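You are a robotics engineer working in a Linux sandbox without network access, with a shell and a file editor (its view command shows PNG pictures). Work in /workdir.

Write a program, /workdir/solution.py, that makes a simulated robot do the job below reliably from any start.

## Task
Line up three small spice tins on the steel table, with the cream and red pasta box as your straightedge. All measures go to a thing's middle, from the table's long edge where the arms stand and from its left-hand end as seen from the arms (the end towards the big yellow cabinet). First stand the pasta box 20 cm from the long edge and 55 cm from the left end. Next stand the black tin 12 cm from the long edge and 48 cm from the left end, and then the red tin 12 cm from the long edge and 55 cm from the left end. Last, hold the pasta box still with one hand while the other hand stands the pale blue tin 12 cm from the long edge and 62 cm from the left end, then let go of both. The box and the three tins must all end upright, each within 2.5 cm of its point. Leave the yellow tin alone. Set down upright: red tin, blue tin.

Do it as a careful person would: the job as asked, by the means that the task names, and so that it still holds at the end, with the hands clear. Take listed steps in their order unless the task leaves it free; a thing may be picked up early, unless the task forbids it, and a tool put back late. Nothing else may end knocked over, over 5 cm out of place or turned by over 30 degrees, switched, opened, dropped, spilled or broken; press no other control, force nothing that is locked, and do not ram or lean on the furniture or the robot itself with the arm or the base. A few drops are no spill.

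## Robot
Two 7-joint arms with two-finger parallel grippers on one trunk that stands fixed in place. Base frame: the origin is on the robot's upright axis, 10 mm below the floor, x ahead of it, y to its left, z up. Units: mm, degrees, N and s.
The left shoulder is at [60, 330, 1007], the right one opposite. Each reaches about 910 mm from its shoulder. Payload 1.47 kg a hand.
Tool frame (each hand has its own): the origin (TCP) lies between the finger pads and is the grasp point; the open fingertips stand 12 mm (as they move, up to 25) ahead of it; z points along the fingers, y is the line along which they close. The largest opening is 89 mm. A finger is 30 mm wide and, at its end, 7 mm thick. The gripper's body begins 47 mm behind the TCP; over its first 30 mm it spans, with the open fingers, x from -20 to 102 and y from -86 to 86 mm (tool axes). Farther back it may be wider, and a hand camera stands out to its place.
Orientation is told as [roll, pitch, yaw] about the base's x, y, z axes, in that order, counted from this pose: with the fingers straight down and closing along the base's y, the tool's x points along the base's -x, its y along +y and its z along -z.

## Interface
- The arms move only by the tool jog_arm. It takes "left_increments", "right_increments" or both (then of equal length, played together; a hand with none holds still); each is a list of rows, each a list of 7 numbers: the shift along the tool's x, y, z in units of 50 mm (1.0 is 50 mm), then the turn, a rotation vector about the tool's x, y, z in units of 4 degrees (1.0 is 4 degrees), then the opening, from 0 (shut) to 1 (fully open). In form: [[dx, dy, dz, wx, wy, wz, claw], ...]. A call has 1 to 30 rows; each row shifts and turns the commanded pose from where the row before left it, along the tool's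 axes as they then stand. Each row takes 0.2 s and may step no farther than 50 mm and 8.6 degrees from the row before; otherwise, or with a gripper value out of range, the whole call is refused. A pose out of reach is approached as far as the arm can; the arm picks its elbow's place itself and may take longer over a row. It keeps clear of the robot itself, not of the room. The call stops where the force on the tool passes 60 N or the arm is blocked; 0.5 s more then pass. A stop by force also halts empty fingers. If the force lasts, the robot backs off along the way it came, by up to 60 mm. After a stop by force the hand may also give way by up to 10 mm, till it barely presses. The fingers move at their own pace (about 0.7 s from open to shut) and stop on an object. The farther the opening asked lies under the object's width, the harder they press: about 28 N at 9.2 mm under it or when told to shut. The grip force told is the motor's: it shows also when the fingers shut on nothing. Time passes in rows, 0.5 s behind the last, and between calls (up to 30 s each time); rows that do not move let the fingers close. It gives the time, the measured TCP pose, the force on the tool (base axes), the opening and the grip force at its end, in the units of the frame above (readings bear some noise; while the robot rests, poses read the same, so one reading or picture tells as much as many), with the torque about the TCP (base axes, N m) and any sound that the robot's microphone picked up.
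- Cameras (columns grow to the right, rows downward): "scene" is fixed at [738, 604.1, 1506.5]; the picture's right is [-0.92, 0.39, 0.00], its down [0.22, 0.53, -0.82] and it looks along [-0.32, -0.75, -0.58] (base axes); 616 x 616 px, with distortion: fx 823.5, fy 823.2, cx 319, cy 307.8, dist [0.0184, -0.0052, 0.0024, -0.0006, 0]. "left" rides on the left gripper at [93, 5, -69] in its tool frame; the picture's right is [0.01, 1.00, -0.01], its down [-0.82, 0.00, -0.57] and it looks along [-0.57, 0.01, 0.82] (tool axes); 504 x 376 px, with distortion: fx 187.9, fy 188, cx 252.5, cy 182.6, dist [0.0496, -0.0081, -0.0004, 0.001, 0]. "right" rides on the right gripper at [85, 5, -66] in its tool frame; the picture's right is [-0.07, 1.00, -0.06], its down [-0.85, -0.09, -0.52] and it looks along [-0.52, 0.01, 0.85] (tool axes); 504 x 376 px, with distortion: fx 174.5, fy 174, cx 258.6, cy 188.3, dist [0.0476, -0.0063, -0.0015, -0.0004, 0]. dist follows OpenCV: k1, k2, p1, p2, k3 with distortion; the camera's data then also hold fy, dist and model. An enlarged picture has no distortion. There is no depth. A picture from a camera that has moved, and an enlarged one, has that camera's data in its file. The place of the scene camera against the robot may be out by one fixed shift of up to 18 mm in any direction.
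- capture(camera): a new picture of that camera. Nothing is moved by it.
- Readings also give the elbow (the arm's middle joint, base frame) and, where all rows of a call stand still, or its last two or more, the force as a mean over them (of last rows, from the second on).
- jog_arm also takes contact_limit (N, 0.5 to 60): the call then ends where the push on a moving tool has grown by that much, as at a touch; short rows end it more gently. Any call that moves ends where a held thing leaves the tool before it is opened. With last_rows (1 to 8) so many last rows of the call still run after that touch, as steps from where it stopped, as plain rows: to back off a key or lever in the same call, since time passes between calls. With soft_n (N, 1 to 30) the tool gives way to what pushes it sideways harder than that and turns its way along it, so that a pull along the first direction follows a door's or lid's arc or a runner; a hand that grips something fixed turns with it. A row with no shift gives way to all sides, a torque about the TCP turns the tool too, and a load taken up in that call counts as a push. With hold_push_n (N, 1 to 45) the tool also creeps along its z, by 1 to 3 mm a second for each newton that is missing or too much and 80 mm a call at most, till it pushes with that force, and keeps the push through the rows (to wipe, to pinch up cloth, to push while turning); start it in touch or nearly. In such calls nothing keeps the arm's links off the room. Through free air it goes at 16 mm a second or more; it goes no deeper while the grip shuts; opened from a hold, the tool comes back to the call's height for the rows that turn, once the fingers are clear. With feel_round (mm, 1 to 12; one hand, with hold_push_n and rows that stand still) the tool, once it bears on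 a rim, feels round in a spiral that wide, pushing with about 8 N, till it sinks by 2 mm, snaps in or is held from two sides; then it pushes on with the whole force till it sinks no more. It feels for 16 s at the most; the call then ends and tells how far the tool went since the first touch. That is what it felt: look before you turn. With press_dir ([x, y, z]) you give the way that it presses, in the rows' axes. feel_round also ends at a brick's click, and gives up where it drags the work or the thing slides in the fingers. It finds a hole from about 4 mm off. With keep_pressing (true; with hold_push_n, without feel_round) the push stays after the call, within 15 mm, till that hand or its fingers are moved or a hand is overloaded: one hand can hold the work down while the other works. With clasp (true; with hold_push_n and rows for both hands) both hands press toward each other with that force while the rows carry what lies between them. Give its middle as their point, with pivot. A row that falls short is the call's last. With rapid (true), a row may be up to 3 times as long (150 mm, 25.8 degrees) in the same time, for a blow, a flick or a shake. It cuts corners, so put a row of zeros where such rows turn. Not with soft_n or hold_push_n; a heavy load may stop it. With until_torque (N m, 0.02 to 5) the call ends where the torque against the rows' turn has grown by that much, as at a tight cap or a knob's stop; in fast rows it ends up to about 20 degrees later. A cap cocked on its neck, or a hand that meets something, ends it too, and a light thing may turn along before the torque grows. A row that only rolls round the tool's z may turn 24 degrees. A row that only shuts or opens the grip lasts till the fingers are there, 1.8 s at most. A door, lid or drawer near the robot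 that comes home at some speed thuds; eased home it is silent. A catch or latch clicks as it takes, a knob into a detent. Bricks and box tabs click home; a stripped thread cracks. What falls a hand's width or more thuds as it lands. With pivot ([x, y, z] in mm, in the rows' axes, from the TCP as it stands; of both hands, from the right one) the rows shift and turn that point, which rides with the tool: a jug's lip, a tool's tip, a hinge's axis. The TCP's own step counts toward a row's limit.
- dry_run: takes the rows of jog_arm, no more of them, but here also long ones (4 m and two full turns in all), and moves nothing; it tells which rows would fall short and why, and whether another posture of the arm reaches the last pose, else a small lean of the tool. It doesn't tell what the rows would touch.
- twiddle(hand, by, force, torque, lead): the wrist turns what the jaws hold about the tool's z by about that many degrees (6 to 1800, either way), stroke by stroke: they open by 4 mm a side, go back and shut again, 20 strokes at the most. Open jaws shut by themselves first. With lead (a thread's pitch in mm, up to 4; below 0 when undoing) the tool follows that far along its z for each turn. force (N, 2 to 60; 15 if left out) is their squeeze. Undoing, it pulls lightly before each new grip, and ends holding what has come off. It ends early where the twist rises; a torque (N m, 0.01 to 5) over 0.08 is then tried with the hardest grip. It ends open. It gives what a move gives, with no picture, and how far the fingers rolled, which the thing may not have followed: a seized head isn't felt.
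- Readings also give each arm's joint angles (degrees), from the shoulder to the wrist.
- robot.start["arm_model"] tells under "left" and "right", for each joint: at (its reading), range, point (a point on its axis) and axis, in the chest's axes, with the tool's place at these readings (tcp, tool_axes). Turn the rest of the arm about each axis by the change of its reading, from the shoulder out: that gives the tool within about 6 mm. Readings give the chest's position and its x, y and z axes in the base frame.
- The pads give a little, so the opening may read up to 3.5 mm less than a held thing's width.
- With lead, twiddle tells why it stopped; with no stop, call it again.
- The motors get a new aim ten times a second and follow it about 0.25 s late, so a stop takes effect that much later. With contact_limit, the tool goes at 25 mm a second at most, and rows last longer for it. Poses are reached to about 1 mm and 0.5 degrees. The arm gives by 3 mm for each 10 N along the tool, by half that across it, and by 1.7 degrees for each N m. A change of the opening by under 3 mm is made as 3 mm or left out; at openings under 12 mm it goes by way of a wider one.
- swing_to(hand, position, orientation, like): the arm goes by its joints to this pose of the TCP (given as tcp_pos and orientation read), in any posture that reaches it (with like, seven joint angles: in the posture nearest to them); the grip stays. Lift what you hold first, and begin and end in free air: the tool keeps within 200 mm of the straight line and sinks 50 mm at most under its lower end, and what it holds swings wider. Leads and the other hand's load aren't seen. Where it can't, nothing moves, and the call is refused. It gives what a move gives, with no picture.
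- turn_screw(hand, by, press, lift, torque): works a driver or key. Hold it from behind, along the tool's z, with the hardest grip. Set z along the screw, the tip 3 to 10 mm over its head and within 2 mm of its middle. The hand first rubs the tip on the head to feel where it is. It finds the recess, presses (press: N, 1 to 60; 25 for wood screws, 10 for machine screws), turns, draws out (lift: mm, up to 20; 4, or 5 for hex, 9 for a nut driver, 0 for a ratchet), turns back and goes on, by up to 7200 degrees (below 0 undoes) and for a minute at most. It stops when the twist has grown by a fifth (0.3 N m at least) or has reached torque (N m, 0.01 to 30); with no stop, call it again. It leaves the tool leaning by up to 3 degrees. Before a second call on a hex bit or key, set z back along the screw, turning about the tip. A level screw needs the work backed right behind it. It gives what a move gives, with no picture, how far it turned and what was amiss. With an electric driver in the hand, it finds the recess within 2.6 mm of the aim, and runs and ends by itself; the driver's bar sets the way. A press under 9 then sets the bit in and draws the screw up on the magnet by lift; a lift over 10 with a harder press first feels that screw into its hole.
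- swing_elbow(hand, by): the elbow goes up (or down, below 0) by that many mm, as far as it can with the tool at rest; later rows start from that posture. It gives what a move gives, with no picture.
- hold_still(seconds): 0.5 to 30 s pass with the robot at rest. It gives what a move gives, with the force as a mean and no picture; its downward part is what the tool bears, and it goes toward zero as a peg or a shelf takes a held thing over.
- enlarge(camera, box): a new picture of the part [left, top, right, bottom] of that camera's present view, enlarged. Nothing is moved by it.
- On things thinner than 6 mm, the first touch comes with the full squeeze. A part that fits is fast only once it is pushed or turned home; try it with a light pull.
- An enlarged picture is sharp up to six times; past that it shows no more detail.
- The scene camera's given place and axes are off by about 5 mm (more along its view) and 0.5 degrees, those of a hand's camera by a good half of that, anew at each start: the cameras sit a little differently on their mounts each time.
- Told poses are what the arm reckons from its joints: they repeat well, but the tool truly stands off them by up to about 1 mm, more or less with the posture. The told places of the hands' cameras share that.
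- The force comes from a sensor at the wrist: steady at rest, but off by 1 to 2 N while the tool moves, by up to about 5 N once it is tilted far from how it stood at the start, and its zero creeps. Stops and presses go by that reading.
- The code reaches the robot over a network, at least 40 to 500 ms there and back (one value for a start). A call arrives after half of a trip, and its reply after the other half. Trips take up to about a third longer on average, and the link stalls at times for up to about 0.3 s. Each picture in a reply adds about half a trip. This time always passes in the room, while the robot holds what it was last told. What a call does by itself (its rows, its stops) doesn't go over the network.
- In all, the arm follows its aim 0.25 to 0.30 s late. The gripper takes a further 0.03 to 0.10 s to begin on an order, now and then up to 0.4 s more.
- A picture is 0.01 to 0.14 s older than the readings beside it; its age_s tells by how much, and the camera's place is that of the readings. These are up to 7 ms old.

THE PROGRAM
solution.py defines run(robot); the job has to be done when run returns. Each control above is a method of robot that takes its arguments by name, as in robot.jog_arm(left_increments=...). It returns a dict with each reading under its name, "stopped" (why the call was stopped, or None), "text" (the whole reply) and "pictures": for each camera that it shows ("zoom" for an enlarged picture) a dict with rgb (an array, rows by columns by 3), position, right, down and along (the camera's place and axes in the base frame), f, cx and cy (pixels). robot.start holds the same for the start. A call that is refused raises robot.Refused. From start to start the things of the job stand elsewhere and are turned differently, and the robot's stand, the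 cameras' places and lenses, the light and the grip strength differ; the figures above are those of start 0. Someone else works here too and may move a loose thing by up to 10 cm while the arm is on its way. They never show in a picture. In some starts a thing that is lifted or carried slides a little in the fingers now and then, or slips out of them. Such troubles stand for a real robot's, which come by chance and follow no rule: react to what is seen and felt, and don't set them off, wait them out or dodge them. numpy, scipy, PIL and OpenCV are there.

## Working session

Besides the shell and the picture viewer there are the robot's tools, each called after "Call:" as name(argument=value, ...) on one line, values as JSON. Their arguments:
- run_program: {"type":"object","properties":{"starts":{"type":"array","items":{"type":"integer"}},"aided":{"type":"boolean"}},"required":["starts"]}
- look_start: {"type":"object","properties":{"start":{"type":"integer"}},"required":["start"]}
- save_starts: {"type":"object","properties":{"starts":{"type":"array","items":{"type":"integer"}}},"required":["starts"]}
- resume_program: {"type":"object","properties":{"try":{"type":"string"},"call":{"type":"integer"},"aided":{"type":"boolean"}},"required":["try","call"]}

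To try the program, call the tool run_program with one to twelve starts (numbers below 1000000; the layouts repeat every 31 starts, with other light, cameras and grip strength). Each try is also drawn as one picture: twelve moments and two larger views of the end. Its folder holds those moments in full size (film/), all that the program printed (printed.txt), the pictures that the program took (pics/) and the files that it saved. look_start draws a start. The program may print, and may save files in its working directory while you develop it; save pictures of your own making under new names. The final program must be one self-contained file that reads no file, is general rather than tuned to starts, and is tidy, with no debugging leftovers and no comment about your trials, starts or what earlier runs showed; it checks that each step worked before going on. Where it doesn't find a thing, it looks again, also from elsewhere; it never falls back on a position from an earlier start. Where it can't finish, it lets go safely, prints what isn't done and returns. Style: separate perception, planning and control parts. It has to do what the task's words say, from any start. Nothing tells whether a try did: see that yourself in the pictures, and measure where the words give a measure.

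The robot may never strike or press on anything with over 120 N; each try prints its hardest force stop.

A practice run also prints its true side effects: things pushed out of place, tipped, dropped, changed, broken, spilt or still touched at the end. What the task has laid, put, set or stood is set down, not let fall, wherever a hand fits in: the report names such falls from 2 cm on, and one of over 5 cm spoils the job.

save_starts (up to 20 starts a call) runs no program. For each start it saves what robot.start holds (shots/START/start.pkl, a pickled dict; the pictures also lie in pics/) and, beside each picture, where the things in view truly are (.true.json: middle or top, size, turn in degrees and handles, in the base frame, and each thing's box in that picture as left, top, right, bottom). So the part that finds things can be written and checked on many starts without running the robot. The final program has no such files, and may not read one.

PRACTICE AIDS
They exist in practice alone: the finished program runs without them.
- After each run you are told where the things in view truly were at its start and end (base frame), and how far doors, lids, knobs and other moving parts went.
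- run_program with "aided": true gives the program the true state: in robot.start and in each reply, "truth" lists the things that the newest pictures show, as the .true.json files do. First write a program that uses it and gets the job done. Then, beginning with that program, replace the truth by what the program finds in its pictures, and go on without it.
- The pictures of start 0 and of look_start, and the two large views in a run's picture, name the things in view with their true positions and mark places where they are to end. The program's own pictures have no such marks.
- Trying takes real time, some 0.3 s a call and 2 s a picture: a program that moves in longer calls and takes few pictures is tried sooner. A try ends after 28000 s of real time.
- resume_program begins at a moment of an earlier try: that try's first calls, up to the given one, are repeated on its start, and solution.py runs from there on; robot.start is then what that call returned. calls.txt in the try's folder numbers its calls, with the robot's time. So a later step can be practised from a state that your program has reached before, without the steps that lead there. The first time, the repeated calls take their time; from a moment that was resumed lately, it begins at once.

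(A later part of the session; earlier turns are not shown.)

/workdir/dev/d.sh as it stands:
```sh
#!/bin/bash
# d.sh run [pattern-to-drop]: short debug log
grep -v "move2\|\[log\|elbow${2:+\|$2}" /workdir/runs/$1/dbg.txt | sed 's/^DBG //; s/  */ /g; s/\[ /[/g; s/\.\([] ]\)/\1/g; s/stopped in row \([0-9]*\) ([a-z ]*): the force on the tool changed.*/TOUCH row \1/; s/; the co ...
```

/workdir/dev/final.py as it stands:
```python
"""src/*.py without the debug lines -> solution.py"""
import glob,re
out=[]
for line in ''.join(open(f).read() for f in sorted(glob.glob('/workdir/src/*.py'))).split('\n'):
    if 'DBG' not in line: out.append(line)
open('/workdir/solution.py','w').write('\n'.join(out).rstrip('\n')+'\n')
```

View /workdir/runs/023_start110/film.png

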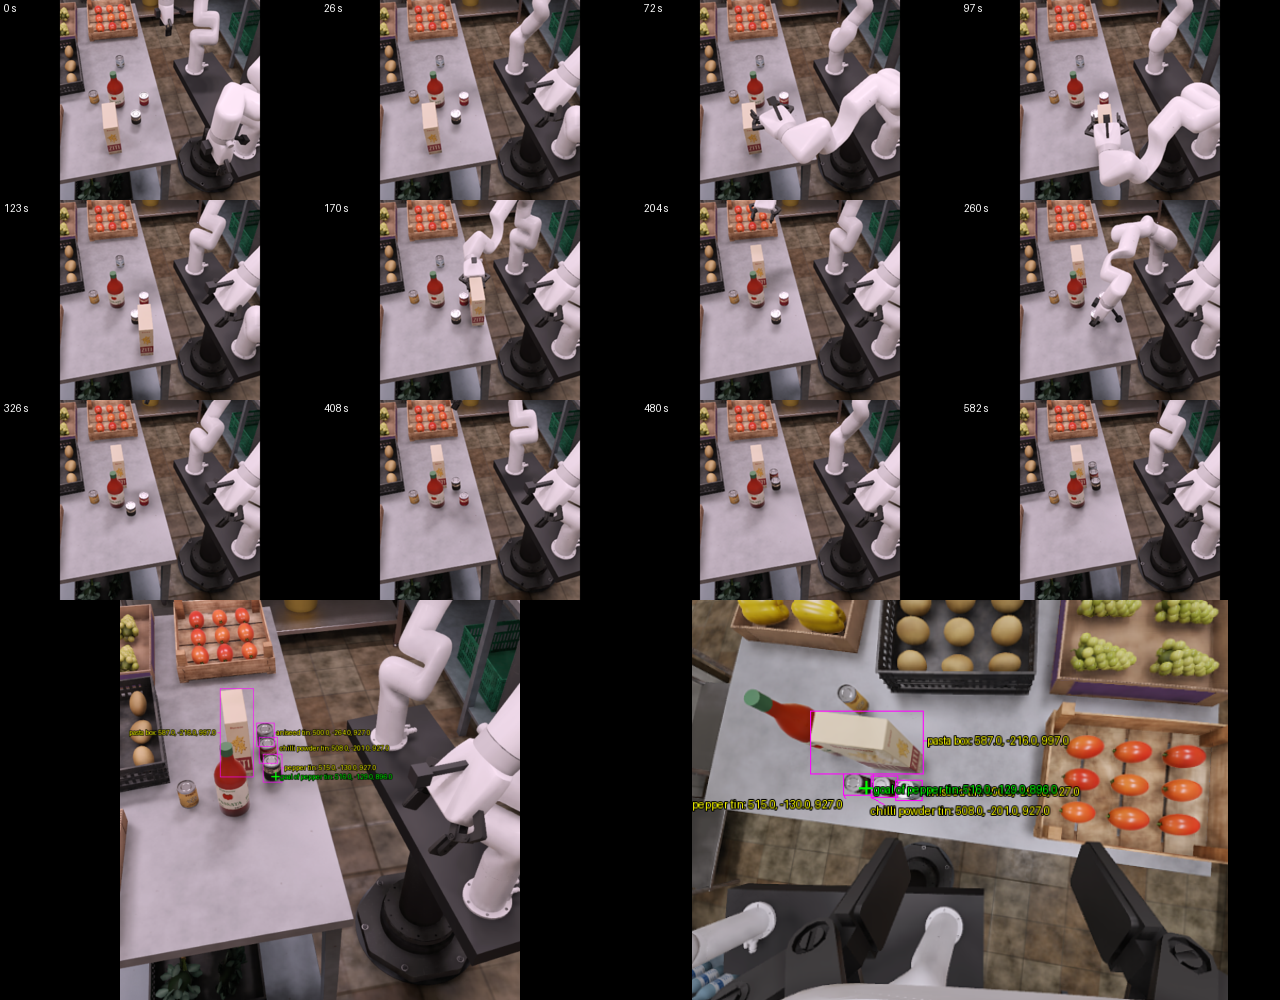

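```bash
cd /workdir && W=170 dev/d.sh 023_start110 'strain' | tail -32; python3 dev/final.py; grep -c DBG solution.py; wc -l solution.py; awk 'length>130' solution.py; python3 -m pyflakes solution.py 2>&1 | head; cp solution.py /tmp/final_024.py; cp -r src /tmp/src_024
```

```text
move 495.2 left [423 332 1323 -21 35] [-0.2 -0.5 -0.4 0.2 -0.4] [0.2, -0.5, 0.0] 88.8 0.1 [-23 -33 6 100 24 85 -34] 
move 496.9 left [454 199 1288 -41 36] [-0.2 0.2 0.2 -0.2 0.3] [0.0, -0.1, 0.3] 88.8 0.1 [-15 -30 14 103 31 78 -42] 
move 498.5 left [506 77 1264 -67 41] [-0.7 -0.2 0.5 -0 -0.1] [0.0, 0.1, 0.1] 88.8 0.0 [-5 -12 19 94 38 73 -57] 
move 500.1 left [542 -55 1212 -80 44] [0.4 -0.3 -0.1 -0.4 0.1] [-0.3, 0.1, 0.2] 88.8 0.1 [4 8 27 84 33 63 -60] 
move 501.8 left [592 -167 1142 -97 42] [0.6 1 0.4 0.3 0 ] [-0.1, 0.5, 0.7] 88.8 0.0 [21 46 28 39 16 76 -60] 
confirm box [0.1 2.6 0 ] [-0.3 -1.4 -2 ] 0.1 1.0
move 505.9 left [587 -204 1086 -97 42] [0.3 -0.1 -0.3 -0.2 0 ] [-0.1, 0.5, 0.2] 88.8 0.1 [23 47 28 46 16 67 -62] 
fingers 507.8 left 49.6 58.4 19.8 [0.4, -0.5, 0.3] [-0.03, -0.13, 0.0] 
move 511.0 right [461 -420 1243 25 40] [-0.6 -0 -0.5 -0.1 0 ] [0.0, 0.2, 0.0] 88.8 0.0 [-22 -30 -4 113 29 72 -54] 
move 512.6 right [516 -374 1130 42 48] [0 -0.2 0.1 0.2 -0.1] [0.1, 0.0, 0.0] 88.8 0.0 [-12 -22 -9 126 46 60 -82] 
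move 514.2 right [554 -349 1001 52 59] [-0 0.6 0.3 -0.4 0.1] [0.0, 0.1, 0.2] 88.8 0.1 [-6 -5 -16 132 71 59 -117] 
confirm blue [1.9 -0.2 62 ] 0.54
move 518.2 right [554 -349 930 52 59] [0.2 -0.4 0.3 0.1 0.1] [0.0, 0.0, 0.3] 88.8 0.1 [-6 3 -16 134 78 59 -129] 
fingers 519.6 right 36.0 47.6 21.3 [-0.1, 0.2, 0.5] [-0.04, -0.01, 0.01] 
move 521.6 right [554 -349 960 52 59] [-0.3 0 -0.4 0.1 -0.2] [-0.2, 0.2, -1.3] 47.6 22.0 [-6 -1 -16 134 75 58 -124] 
move 525.6 right [488 -330 960 61 59] [-0.4 0.2 -0.1 -0.1 0 ] [0.0, 0.2, -1.0] 47.6 21.6 [-7 -9 -18 142 67 64 -126] 
move 529.0 right [484 -279 960 79 59] [-0.4 -0.8 0.6 0.3 0.1] [0.0, -0.1, -0.9] 47.6 21.7 [-4 -1 -16 133 60 76 -131] 
move 530.8 right [498 -272 960 83 59] [0.1 -0.3 -0.7 -0.1 0 ] [-0.2, 0.2, -0.7] 47.6 21.9 [-4 3 -15 128 60 78 -131] 
move 536.1 right [498 -272 922 83 59] [0.7 0.5 8.6 -0.1 -0.1] [-0.2, -0.3, 0.3] 47.6 22.3 [-4 6 -15 129 62 76 -135] TOUCH row 23
fingers 537.3 right 56.0 55.6 0.0 [-0.2, 0.1, 0.1] [-0.05, -0.01, -0.02] 
move 539.9 right [499 -272 1001 82 59] [-0.4 -0.2 0.2 -0 0.1] [0.2, 0.0, -0.1] 55.6 0.1 [-4 -1 -15 126 58 81 -125] 
fingers 541.3 left 89.0 88.8 0.1 [0.1, 0.4, 0.0] [-0.06, -0.02, -0.03] 
move 543.9 left [592 -167 1142 -97 42] [-0.2 -0.8 -0.7 -0 -0.1] [-0.1, 0.3, 0.1] 88.8 0.1 [22 47 29 38 15 77 -60] 
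move 547.0 left [537 -66 1226 -80 45] [-0 0.3 0.8 0.1 0 ] [-0.3, 0.3, 0.3] 88.8 0.0 [2 8 30 83 33 62 -57] 
move 548.7 left [510 70 1260 -62 37] [0.1 0.4 -0.4 -0.1 0 ] [0.1, -0.2, -0.2] 88.8 0.1 [-5 -10 22 92 31 72 -48] 
move 550.4 left [478 205 1297 -44 42] [-0.1 0.1 -0 -0.1 0.3] [0.1, -0.1, 0.0] 88.8 0.1 [-10 -27 9 104 34 73 -47] 
move 552.1 left [438 336 1332 -23 38] [-0.4 -0.3 0.9 0.1 -0.1] [0.2, -0.3, -0.3] 88.8 0.0 [-20 -31 3 98 25 82 -36] 
move 553.9 left [400 470 1340 0 35] [0.6 0.2 -0.4 0 -0.3] [0.4, -0.8, -0.3] 88.8 0.0 [-30 -29 -2 94 17 85 -29] 
move 556.9 right [445 -302 1123 60 46] [-0.2 0.2 0.5 -0.1 -0.1] [0.1, 0.0, 0.3] 55.6 0.1 [-10 -31 -8 132 43 72 -89] 
move 558.7 right [430 -377 1238 29 40] [0.7 -0.7 -1 0.1 -0.3] [0.1, -0.1, -0.2] 55.6 0.0 [-22 -36 -2 118 31 75 -55] 
move 560.5 right [400 -470 1340 0 35] [-0.6 -0.6 0.2 -0.1 0.2] [0.4, 0.1, -0.1] 55.6 0.1 [-34 -30 0 94 19 86 -31] 
scene [452.9 360.8 895.4] -6.8 box [586 -218] [140 61 202] 83 black [514 -129] blue [500 -268] yellow [750 -102] red [507 -205] done {'red', 'box', 'blue', 'black'}
0
1618 solution.py
python3.13: No module named pyflakes
```

Call:
run_program(starts=[20,21,22,23,24,25,26,27,28,29,30])

```text
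start 20: the program ran to its end; ended at 646 s after 303 calls; force stops 0; side effects: none; picture: runs/024_start20/film.png
truly, at the start (base frame, mm): pasta box middle [741.0, 142.0, 997.0], turned 95.0 degrees; sorting table edge top [620.0, -231.0, 906.0], turned 95.0 degrees; pepper tin middle [608.0, 226.0, 937.0], turned -169.0 degrees; chilli powder tin middle [502.0, 85.0, 937.0], turned -91.0 degrees; aniseed tin middle [723.0, -288.0, 937.0], turned 146.0 degrees
truly, at the end (base frame, mm): pasta box middle [678.0, -75.0, 997.0], turned 94.0 degrees; sorting table edge top [620.0, -231.0, 906.0], turned 95.0 degrees; pepper tin middle [592.0, -15.0, 937.0], turned 177.0 degrees; chilli powder tin middle [598.0, -84.0, 937.0], turned -128.0 degrees; aniseed tin middle [604.0, -153.0, 937.0], turned 153.0 degrees

start 21: the program ran to its end; ended at 573 s after 297 calls; force stops 0; side effects: none; picture: runs/024_start21/film.png
truly, at the start (base frame, mm): pasta box middle [625.0, 194.0, 993.0], turned 92.0 degrees; sorting table edge top [543.0, -279.0, 902.0], turned 92.0 degrees; pepper tin middle [497.0, 237.0, 933.0], turned 4.0 degrees; chilli powder tin middle [427.0, 137.0, 933.0], turned -71.0 degrees; aniseed tin middle [592.0, -265.0, 933.0], turned -98.0 degrees; coffee brick middle [585.0, -453.0, 975.0], turned -105.0 degrees
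truly, at the end (base frame, mm): pasta box middle [608.0, -125.0, 993.0], turned 92.0 degrees; sorting table edge top [543.0, -279.0, 902.0], turned 92.0 degrees; pepper tin middle [525.0, -62.0, 933.0], turned -10.0 degrees; chilli powder tin middle [528.0, -131.0, 933.0], turned -127.0 degrees; aniseed tin middle [532.0, -199.0, 933.0], turned -98.0 degrees; coffee brick middle [585.0, -453.0, 975.0], turned -105.0 degrees
Looking again: the pasta box slipped out of the fingers
Looking again: the pasta box slipped out of the fingers

start 22: the program ran to its end; ended at 504 s after 262 calls; force stops 0; side effects: none; picture: runs/024_start22/film.png
truly, at the start (base frame, mm): pasta box middle [725.0, 139.0, 993.0], turned 88.0 degrees; sorting table edge top [543.0, -265.0, 891.0], turned 88.0 degrees; pepper tin middle [576.0, 184.0, 922.0], turned 142.0 degrees; chilli powder tin middle [467.0, 83.0, 922.0], turned 171.0 degrees; aniseed tin middle [532.0, -372.0, 922.0], turned 12.0 degrees
truly, at the end (base frame, mm): pasta box middle [619.0, -120.0, 993.0], turned 88.0 degrees; sorting table edge top [543.0, -265.0, 891.0], turned 88.0 degrees; pepper tin middle [543.0, -47.0, 922.0], turned 142.0 degrees; chilli powder tin middle [540.0, -116.0, 922.0], turned 161.0 degrees; aniseed tin middle [536.0, -185.0, 922.0], turned 48.0 degrees
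Looking again: the red tin is not where it was

start 23: the program ran to its end; ended at 524 s after 298 calls; force stops 0; side effects: none; picture: runs/024_start23/film.png
truly, at the start (base frame, mm): pasta box middle [679.0, 80.0, 988.0], turned 92.0 degrees; sorting table edge top [575.0, -266.0, 893.0], turned 92.0 degrees; pepper tin middle [585.0, 114.0, 924.0], turned 130.0 degrees; chilli powder tin middle [470.0, -24.0, 924.0], turned -41.0 degrees; aniseed tin middle [522.0, -394.0, 924.0], turned -21.0 degrees
truly, at the end (base frame, mm): pasta box middle [642.0, -113.0, 988.0], turned 91.0 degrees; sorting table edge top [575.0, -266.0, 893.0], turned 92.0 degrees; pepper tin middle [559.0, -49.0, 924.0], turned 161.0 degrees; chilli powder tin middle [560.0, -118.0, 924.0], turned -68.0 degrees; aniseed tin middle [563.0, -187.0, 924.0], turned -15.0 degrees
Looking again: the black tin is not where it was
Looking again: the pale blue tin was held up on its way and set down

start 24: the program ran to its end; ended at 440 s after 252 calls; force stops 0; side effects: none; picture: runs/024_start24/film.png
truly, at the start (base frame, mm): pasta box middle [739.0, 214.0, 1002.0], turned 95.0 degrees; sorting table edge top [583.0, -244.0, 905.0], turned 95.0 degrees; pepper tin middle [654.0, 120.0, 936.0], turned 129.0 degrees; chilli powder tin middle [465.0, 63.0, 936.0], turned -71.0 degrees; aniseed tin middle [686.0, -217.0, 936.0], turned 100.0 degrees
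truly, at the end (base frame, mm): pasta box middle [637.0, -90.0, 1002.0], turned 96.0 degrees; sorting table edge top [583.0, -244.0, 905.0], turned 95.0 degrees; pepper tin middle [554.0, -25.0, 936.0], turned 143.0 degrees; chilli powder tin middle [557.0, -97.0, 936.0], turned -53.0 degrees; aniseed tin middle [564.0, -163.0, 936.0], turned 114.0 degrees
Looking again: the black tin is not where it was

start 25: the program ran to its end; ended at 430 s after 254 calls; force stops 0; side effects: none; picture: runs/024_start25/film.png
truly, at the start (base frame, mm): pasta box middle [722.0, 104.0, 992.0], turned 88.0 degrees; sorting table edge top [599.0, -278.0, 900.0], turned 88.0 degrees; pepper tin middle [616.0, 244.0, 931.0], turned 178.0 degrees; chilli powder tin middle [561.0, 41.0, 931.0], turned 160.0 degrees; aniseed tin middle [615.0, -262.0, 931.0], turned 157.0 degrees
truly, at the end (base frame, mm): pasta box middle [675.0, -131.0, 992.0], turned 88.0 degrees; sorting table edge top [599.0, -278.0, 900.0], turned 88.0 degrees; pepper tin middle [595.0, -59.0, 931.0], turned 165.0 degrees; chilli powder tin middle [595.0, -128.0, 931.0], turned 116.0 degrees; aniseed tin middle [593.0, -198.0, 931.0], turned 157.0 degrees
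Looking again: the red tin is not where it was

start 26: the program ran to its end; ended at 604 s after 296 calls; force stops 0; side effects: none; picture: runs/024_start26/film.png
truly, at the start (base frame, mm): pasta box middle [747.0, 222.0, 987.0], turned 91.0 degrees; sorting table edge top [587.0, -214.0, 895.0], turned 91.0 degrees; pepper tin middle [634.0, 166.0, 926.0], turned 8.0 degrees; chilli powder tin middle [528.0, 108.0, 926.0], turned 35.0 degrees; aniseed tin middle [694.0, -168.0, 926.0], turned -94.0 degrees
truly, at the end (base frame, mm): pasta box middle [654.0, -61.0, 987.0], turned 92.0 degrees; sorting table edge top [587.0, -214.0, 895.0], turned 91.0 degrees; pepper tin middle [573.0, 5.0, 926.0], turned -104.0 degrees; chilli powder tin middle [574.0, -66.0, 926.0], turned 12.0 degrees; aniseed tin middle [577.0, -137.0, 926.0], turned -116.0 degrees; passata bottle middle [536.0, 279.0, 1005.0], turned -126.0 degrees
Looking again: the black tin is not where it was

start 27: the program ran to its end; ended at 96 s after 68 calls; force stops 0; side effects: none; picture: runs/024_start27/film.png
truly, at the start (base frame, mm): pasta box middle [684.0, -466.0, 987.0], turned 41.0 degrees; sorting table edge top [209.0, -597.0, 899.0], turned 41.0 degrees; pepper tin middle [567.0, -318.0, 930.0], turned -116.0 degrees; chilli powder tin middle [443.0, -397.0, 930.0], turned 111.0 degrees; aniseed tin middle [273.0, -605.0, 930.0], turned 45.0 degrees; pine nut tin middle [569.0, -662.0, 930.0], turned 41.0 degrees; potato middle [446.0, -833.0, 928.0], turned -80.0 degrees; potato middle [564.0, -792.0, 936.0], turned 120.0 degrees; potato middle [324.0, -871.0, 936.0], turned -136.0 degrees
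truly, at the end (base frame, mm): pasta box middle [684.0, -466.0, 987.0], turned 41.0 degrees; sorting table edge top [209.0, -597.0, 899.0], turned 41.0 degrees; pepper tin middle [567.0, -318.0, 930.0], turned -116.0 degrees; chilli powder tin middle [443.0, -397.0, 930.0], turned 111.0 degrees; aniseed tin middle [273.0, -605.0, 930.0], turned 45.0 degrees
Looking again: the table's edges were not found
Looking again: the table's edges were not found
Looking again: the table's edges were not found
Looking again: the table's edges were not found
Not done: the pasta box was not seen standing at its place.
Not done: the black tin was not seen standing at its place.
Not done: the red tin was not seen standing at its place.
Not done: the pale blue tin was not seen standing at its place.

start 28: the program ran to its end; ended at 178 s after 67 calls; force stops 0; side effects: none; picture: runs/024_start28/film.png
truly, at the start (base frame, mm): pasta box middle [810.0, 213.0, 1000.0], turned 90.0 degrees; sorting table edge top [631.0, -199.0, 898.0], turned 90.0 degrees; pepper tin middle [583.0, 263.0, 929.0], turned -79.0 degrees; chilli powder tin middle [567.0, 125.0, 929.0], turned 169.0 degrees; aniseed tin middle [724.0, -299.0, 929.0], turned 44.0 degrees
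truly, at the end (base frame, mm): pasta box middle [810.0, 213.0, 1000.0], turned 90.0 degrees; sorting table edge top [631.0, -199.0, 898.0], turned 90.0 degrees; pepper tin middle [583.0, 263.0, 929.0], turned -79.0 degrees; chilli powder tin middle [567.0, 125.0, 929.0], turned 169.0 degrees; aniseed tin middle [724.0, -299.0, 929.0], turned 44.0 degrees
Looking again: no way was found to move the pasta box
Looking again: no way was found to move the pasta box
Looking again: no way was found to move the pasta box
Looking again: no way was found to move the pasta box
Not done: the pasta box was not seen standing at its place.
Not done: the black tin was not seen standing at its place.
Not done: the red tin was not seen standing at its place.
Not done: the pale blue tin was not seen standing at its place.

start 29: the program ran to its end; ended at 469 s after 222 calls; force stops 0; side effects: none; picture: runs/024_start29/film.png
truly, at the start (base frame, mm): pasta box middle [694.0, 115.0, 998.0], turned 85.0 degrees; sorting table edge top [509.0, -319.0, 905.0], turned 85.0 degrees; pepper tin middle [555.0, 151.0, 936.0], turned 120.0 degrees; chilli powder tin middle [440.0, -25.0, 936.0], turned -153.0 degrees; aniseed tin middle [545.0, -304.0, 936.0], turned -96.0 degrees; water bottle middle [549.0, 318.0, 1037.0], turned -88.0 degrees; milk carton middle [471.0, -482.0, 998.0], turned 54.0 degrees; pine nut tin middle [699.0, -105.0, 936.0], turned 85.0 degrees
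truly, at the end (base frame, mm): pasta box middle [596.0, -174.0, 998.0], turned 84.0 degrees; sorting table edge top [509.0, -319.0, 905.0], turned 85.0 degrees; pepper tin middle [517.0, -99.0, 936.0], turned 105.0 degrees; chilli powder tin middle [514.0, -169.0, 936.0], turned -153.0 degrees; aniseed tin middle [507.0, -238.0, 936.0], turned -82.0 degrees; milk carton middle [471.0, -482.0, 998.0], turned 54.0 degrees; water bottle middle [549.0, 318.0, 1037.0], turned -88.0 degrees

start 30: the program ran to its end; ended at 419 s after 228 calls; force stops 0; side effects: none; picture: runs/024_start30/film.png
truly, at the start (base frame, mm): pasta box middle [624.0, 68.0, 994.0], turned 89.0 degrees; sorting table edge top [557.0, -303.0, 904.0], turned 89.0 degrees; pepper tin middle [589.0, 202.0, 935.0], turned -83.0 degrees; chilli powder tin middle [473.0, 30.0, 935.0], turned -141.0 degrees; aniseed tin middle [599.0, -270.0, 935.0], turned -106.0 degrees; rice carton middle [526.0, -460.0, 990.0], turned -33.0 degrees
truly, at the end (base frame, mm): pasta box middle [628.0, -153.0, 994.0], turned 88.0 degrees; sorting table edge top [557.0, -303.0, 904.0], turned 89.0 degrees; pepper tin middle [552.0, -82.0, 935.0], turned -98.0 degrees; chilli powder tin middle [550.0, -152.0, 935.0], turned 175.0 degrees; aniseed tin middle [549.0, -222.0, 935.0], turned -91.0 degrees; rice carton middle [526.0, -460.0, 990.0], turned -33.0 degrees
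```

View /workdir/runs/024_start27/film.png

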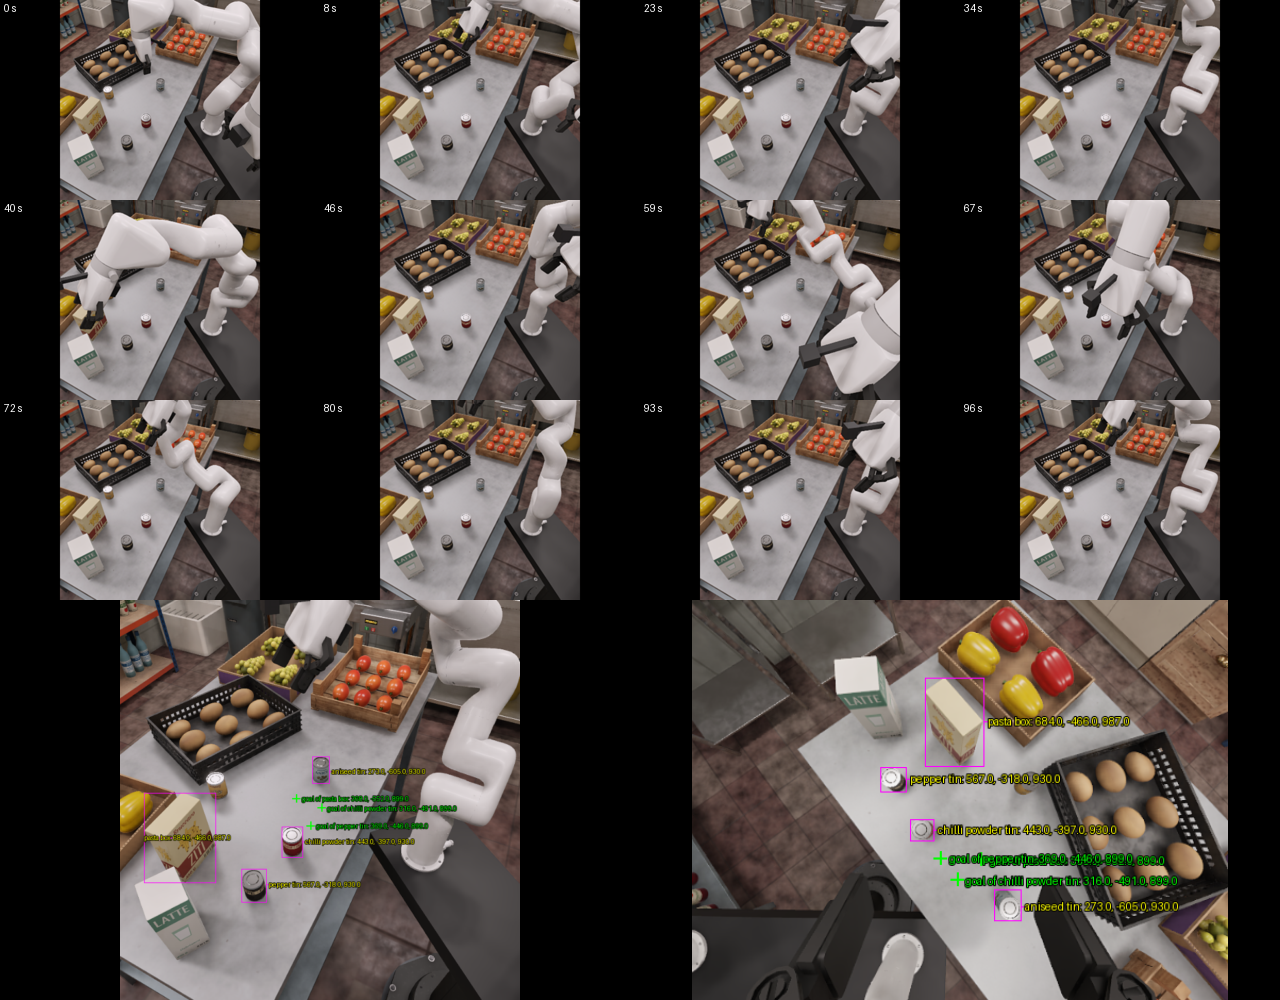

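View /workdir/runs/024_start28/film.png

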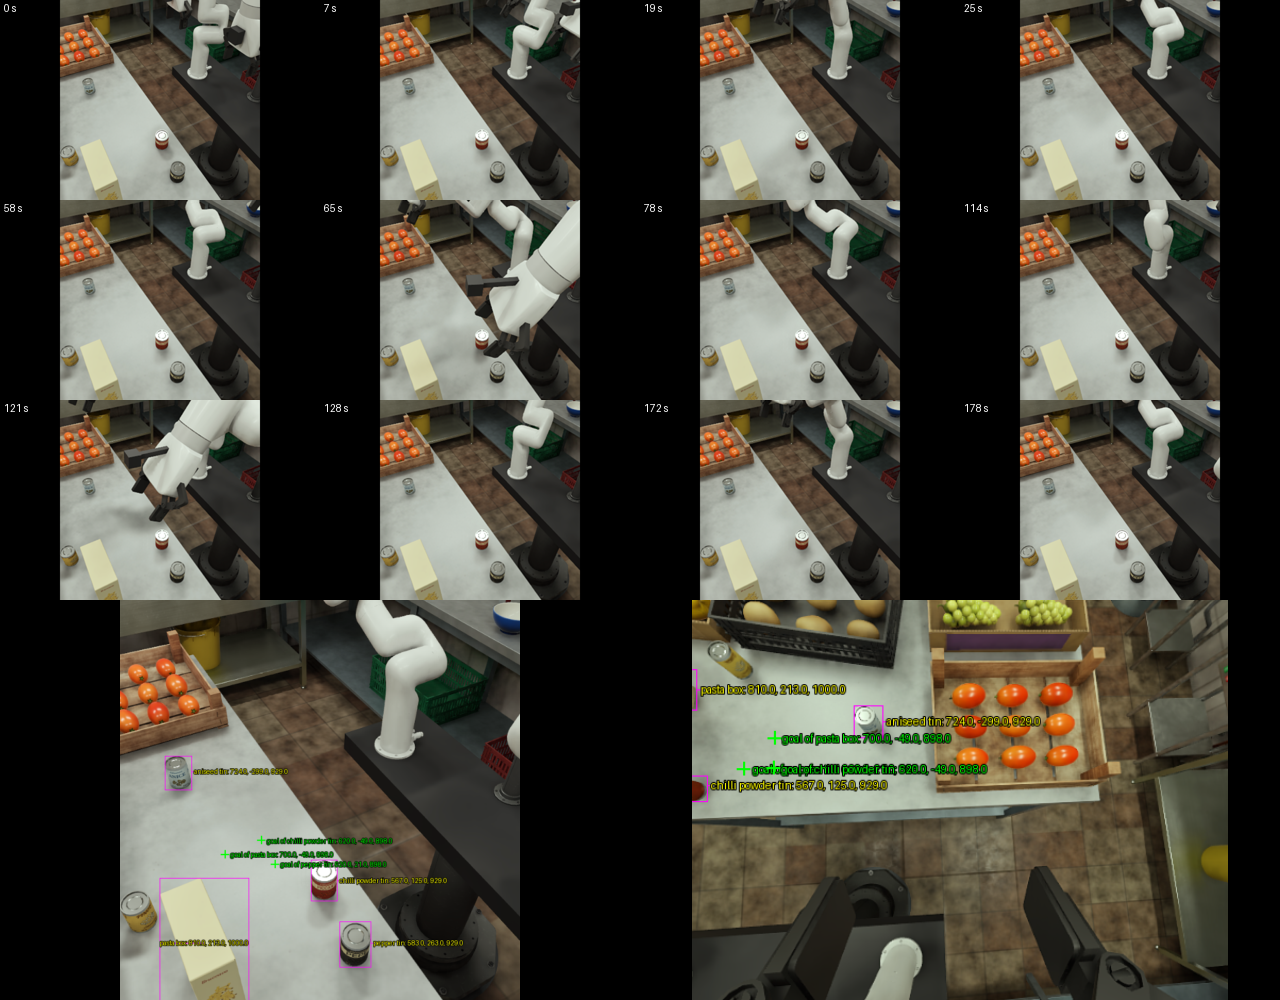

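```bash
cd /workdir && python3 dev/chk.py <<'EOF'
20 620 -231 95 678 -75 592 -15 598 -84 604 -153
21 543 -279 92 608 -125 525 -62 528 -131 532 -199
22 543 -265 88 619 -120 543 -47 540 -116 536 -185
23 575 -266 92 642 -113 559 -49 560 -118 563 -187
24 583 -244 95 637 -90 554 -25 557 -97 564 -163
25 599 -278 88 675 -131 595 -59 595 -128 593 -198
26 587 -214 91 654 -61 573 5 574 -66 577 -137
29 509 -319 85 596 -174 517 -99 514 -169 507 -238
30 557 -303 89 628 -153 552 -82 550 -152 549 -222
EOF
cat src/20_view.py; sed -n 135,175p src/30_find.py
```

```text
20 [1.4 2.6 1.9 1.2]
21 [1.7 2.5 1.6 1.8]
22 [2.6 3.2 2.2 0.4]
23 [2.4 3.  1.6 1. ]
24 [3.1 0.7 3.3 3. ]
25 [0.9 2.1 0.8 1.2]
26 [1.8 0.8 1.8 3.1]
29 [4.5 1.2 1.9 1.1]
30 [2.  1.4 0.9 1. ]
# =====================================================================================
# Perception
# =====================================================================================

def disc(radius):
    return cv2.getStructuringElement(cv2.MORPH_ELLIPSE, (2 * radius + 1, 2 * radius + 1))


def morph(mask, operation, radius):
    return cv2.morphologyEx(mask.astype(np.uint8), operation, disc(radius)).astype(bool)


def blur(image, sigma):
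    return cv2.GaussianBlur(np.asarray(image, np.float32), (0, 0), sigma)


def sample(image, pixels):
    """The image's values at an array of [column, row] places; 0 outside it."""
    flat = pixels.reshape(-1, 2).astype(np.float32)
    padded = np.resize(flat, (len(flat) // 1024 + 1, 1024, 2))
    values = cv2.remap(np.asarray(image, np.float32), padded, None, cv2.INTER_LINEAR)
    return values.reshape(-1, *image.shape[2:])[:len(flat)].reshape(pixels.shape[:-1] + image.shape[2:])


class View:
    """One picture with its camera, the part that the robot leaves open, and the bare table in it.

    colour holds [lightness, redness, yellowness] as logarithms against the table's own
    colour, which takes out the camera's brightness and colour cast.
    """

    def __init__(self, hand, picture, robot_spheres):
        self.hand, self.rgb = hand, np.ascontiguousarray(picture["rgb"], np.uint8)
        self.origin = np.array(picture["position"], float)
        self.axes = np.array([picture["right"], picture["down"], picture["along"]], float)
        self.focal = np.array([picture["f"], picture.get("fy", picture["f"])], float)
        self.centre = np.array([picture["cx"], picture["cy"]], float)
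        self.distortion = np.array(picture.get("dist", np.zeros(5)), float)
        red, green, blue = np.moveaxis(np.log(self.rgb.astype(np.float32) + 12), -1, 0)
        self.colour = np.dstack([(red + green + blue) / 3, red - green, (red + green) / 2 - blue])
        self.burnt_out = np.median(blur(self.rgb, 0.7), axis=-1) > 249
        self.open = ~self._covered(robot_spheres)
        self.bare = self._bare_table()

    def project(self, points):
        """[column, row] of each point; far outside the picture for those out of view."""
        local = (points - self.origin) @ self.axes.T
        depth = np.maximum(local[..., 2], 1e-3)
        x, y = local[..., 0] / depth, local[..., 1] / depth
        shrink = np.minimum(1, 20 / np.maximum(np.hypot(x, y), 1e-9))
        x, y = x * shrink, y * shrink
        k1, k2, p1, p2 = self.distortion[:4]
        r2 = np.minimum(x * x + y * y, norm(self.centre / self.focal) ** 2)
        gain = 1 + k1 * r2 + k2 * r2 * r2
        bent = np.stack([x * gain + 2 * p1 * x * y + p2 * (r2 + 2 * x * x),
                         y * gain + 2 * p2 * x * y + p1 * (r2 + 2 * y * y)], axis=-1)
        return bent * self.focal + self.centre

    def rays(self, pixels):
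        matrix = np.array([[self.focal[0], 0, self.centre[0]], [0, self.focal[1], self.centre[1]], [0, 0, 1]])
        flat = cv2.undistortPoints(np.array(pixels, float).reshape(-1, 1, 2), matrix, self.distortion)[:, 0]
        return np.column_stack([flat, np.ones(len(flat))]) @ self.axes

    def sees(self, points):
        return sample(self.open, self.project(points)) > 0.99

    def sees_table(self, points):
        """Whether the sight line through each point ends on bare table."""
        return sample(morph(self.bare, cv2.MORPH_DILATE, 1), self.project(points)) > 0.5

    def outline(self, points):
        """The mask of the convex body with these corner points."""
        mask = np.zeros(self.colour.shape[:2], np.uint8)
        cv2.fillConvexPoly(mask, cv2.convexHull(np.round(self.project(points)).astype(np.int32)), 1)
        return mask.astype(bool)

    def _covered(self, spheres):
        mask = np.zeros(self.colour.shape[:2], bool)
        turn = np.linspace(0, 2 * np.pi, 16, endpoint=False)[:, None]
        for *centre, radius in spheres:
            sight = centre - self.origin
            if sight @ self.axes[2] > 0.5 * radius and norm(sight) > 1.5 * radius:
                side = across(self.axes[0], unit(sight))
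                ring = np.cos(turn) * side + np.sin(turn) * np.cross(unit(sight), side)
                mask |= self.outline(centre + (radius + 6) * ring)
        return mask

    def _bare_table(self):
        """Large, smooth patches of the commonest bright colour. Also balances colour on it."""
        soft = blur(self.colour, 1.0)
        soft[..., 1:] = blur(self.colour, 1.6)[..., 1:]
        slope = np.zeros(soft.shape[:2], np.float32)
        for order in ((1, 0), (0, 1)):
            change = cv2.Sobel(soft, cv2.CV_32F, *order) / 8
            # A shadow's slope is the same over a wide patch, so its median there cancels it.
            coded = np.clip(change[..., 0], -0.025, 0.025) * 4000 + 128.5
            change[..., 0] -= (cv2.medianBlur(coded.astype(np.uint8), 11) - 128.0) / 4000
            slope = np.hypot(slope, norm(change))
        bright = self.open & (soft[..., 0] > np.percentile(soft[..., 0][self.open], 92) - 0.3)
        calm = bright & (slope <= np.percentile(slope[bright], 60))
        white = np.median(soft[calm], axis=0)
        self.colour -= white
        soft -= white
        limit = max(0.008, 3.4 * np.median(slope[calm])) * np.exp(-1.2 * np.minimum(soft[..., 0], 0))
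        plain = self.open & (slope < limit) & (norm(soft[..., 1:]) < 0.06) & (soft[..., 0] > -0.6)
        labels, _ = ndimage.label(morph(~ndimage.binary_opening(~plain, np.ones((2, 2))), cv2.MORPH_ERODE, 4))
        areas = np.bincount(labels.ravel())
        whiter = np.bincount(labels.ravel(), soft[..., 0].ravel()) > 0.08 * areas
        areas[0] = 0
        return ndimage.binary_dilation((areas > np.where(whiter, 0.6, 0.08) * areas.max())[labels], iterations=9, mask=plain)


def remounted(view, error):
    """A view's origin and axes with its camera shifted and turned by error, in the camera's own axes."""
    return view.origin + error[:3] @ view.axes, Rotation.from_rotvec(error[3:], degrees=True).as_matrix() @ view.axes


def mount_errors(views):
    """How each hand's camera sits off its told place, such that sight lines to the same spot meet."""
    sift, matcher = cv2.SIFT_create(contrastThreshold=0.015, enable_precise_upscale=True), cv2.BFMatcher()
    spots = []
    for view in views:
        places, looks = sift.detectAndCompute(cv2.cvtColor(view.rgb, cv2.COLOR_RGB2GRAY), view.open.astype(np.uint8))
        if len(places) > 10:
            spots.append((view, unit(view.rays([place.pt for place in places])) @ view.axes.T, looks))
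    pairs = []
    for index, (view_a, rays_a, looks_a) in enumerate(spots):
        for view_b, rays_b, looks_b in spots[:index]:
            same = [best for best, second in matcher.knnMatch(looks_a, looks_b, k=2) if best.distance < 0.75 * second.distance]
            pairs.append((view_a, rays_a[[m.queryIdx for m in same]], view_b, rays_b[[m.trainIdx for m in same]]))
    usual = np.array([3, 3, 3, 0.3, 0.3, 0.3])

    def by_hand(values):
        return dict(zip(HANDS, values.reshape(2, 6) * usual))

    def misses(values, spread):
        errors, gaps = by_hand(values), [values]
        for view_a, rays_a, view_b, rays_b in pairs:
            origin_a, axes_a = remounted(view_a, errors[view_a.hand])
            origin_b, axes_b = remounted(view_b, errors[view_b.hand])
            plane_a, plane_b = np.cross(origin_b - origin_a, rays_a @ axes_a), np.cross(origin_b - origin_a, rays_b @ axes_b)
            gap = np.degrees(dot(plane_a, rays_b @ axes_b) / (np.hypot(norm(plane_a), norm(plane_b)) + 1)) / spread
            gaps.append(gap / np.sqrt(1 + gap ** 2))
        return np.concatenate(gaps)

    values = np.zeros(12)
    for spread in (1.0, 0.5, 0.25):
        values = optimize.least_squares(misses, values, args=(spread,), max_nfev=15).x
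    return by_hand(values)


        return counts.max(), (2 * counts.argmax() - 999) * outward

    best = (0, None)
    for top in np.arange(-220, 0, 10) + SHOULDER["left"][2]:
        near, left = rim_points(top, level(180)), rim_points(top, level(90))
        for heading in np.arange(-25, 25.1, 0.5):
            (near_count, near_shift), (left_count, left_shift) = (best_line(near, level(heading + 180)),
                                                                  best_line(left, level(heading + 90)))
            if near_count * left_count > best[0]:
                best = (near_count * left_count, [*(near_shift + left_shift)[:2], top, heading])
    if best[1] is None:
        return None

    def edges(values):
        table = Table(values[:3], values[3])
        long, end = np.arange(15, 900, 12.0), np.arange(15, 400, 8.0)
        return (np.vstack([table.point(0 * long, long), table.point(end, 0 * end)]),
                level(values[3] + np.append(0 * long + 180, 0 * end + 90)))

    def lightness(view):
        return blur(np.exp(view.colour[..., 0]), 0.6)

    values, share = fit_edges(views, edges, best[1], lightness, (14, 7, 5), np.array([20, 20, 20, 2.0]))
    return Table(values[:3], values[3]) if share > 0.4 else None


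def table_grid(table, cell):
    """Points that cover the work area of the table top."""
    return table.point(*np.meshgrid(np.arange(-20, 500, cell), np.arange(-20, 1060, cell), indexing="ij"))


def edge_directions(image):
    """At each pixel the square of the complex direction (rows real) across the edge there; near 0 without an edge."""
    soft = blur(image, 0.7)
    slope = np.gradient(soft, axis=0) + 1j * np.gradient(soft, axis=1)
    return (slope ** 2).sum(-1) / ((np.abs(slope) ** 2).sum(-1) + 0.02 ** 2)


def lid_likeness(view, grid, cell):
    """For each point of a level grid: how well a lid's rim and inner ring show round it, and how much is in view."""
    pixels = view.project(grid)
```

Call:
save_starts(starts=[27,28,58,59,89,120,20,21,22,23,24,25,26,29,30])

```text
shots/27: start.pkl, pics/000_scene.true.json, pics/000_right.true.json, pics/000_left.true.json
shots/28: start.pkl, pics/000_scene.true.json, pics/000_right.true.json, pics/000_left.true.json
shots/58: start.pkl, pics/000_scene.true.json, pics/000_right.true.json, pics/000_left.true.json
shots/59: start.pkl, pics/000_scene.true.json, pics/000_right.true.json, pics/000_left.true.json
shots/89: start.pkl, pics/000_scene.true.json, pics/000_right.true.json, pics/000_left.true.json
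shots/120: start.pkl, pics/000_scene.true.json, pics/000_right.true.json, pics/000_left.true.json
shots/20: start.pkl, pics/000_scene.true.json, pics/000_right.true.json, pics/000_left.true.json
shots/21: start.pkl, pics/000_scene.true.json, pics/000_right.true.json, pics/000_left.true.json
shots/22: start.pkl, pics/000_scene.true.json, pics/000_right.true.json, pics/000_left.true.json
shots/23: start.pkl, pics/000_scene.true.json, pics/000_right.true.json, pics/000_left.true.json
shots/24: start.pkl, pics/000_scene.true.json, pics/000_right.true.json, pics/000_left.true.json
shots/25: start.pkl, pics/000_scene.true.json, pics/000_right.true.json, pics/000_left.true.json
shots/26: start.pkl, pics/000_scene.true.json, pics/000_right.true.json, pics/000_left.true.json
shots/29: start.pkl, pics/000_scene.true.json, pics/000_right.true.json, pics/000_left.true.json
shots/30: start.pkl, pics/000_scene.true.json, pics/000_right.true.json, pics/000_left.true.json
```

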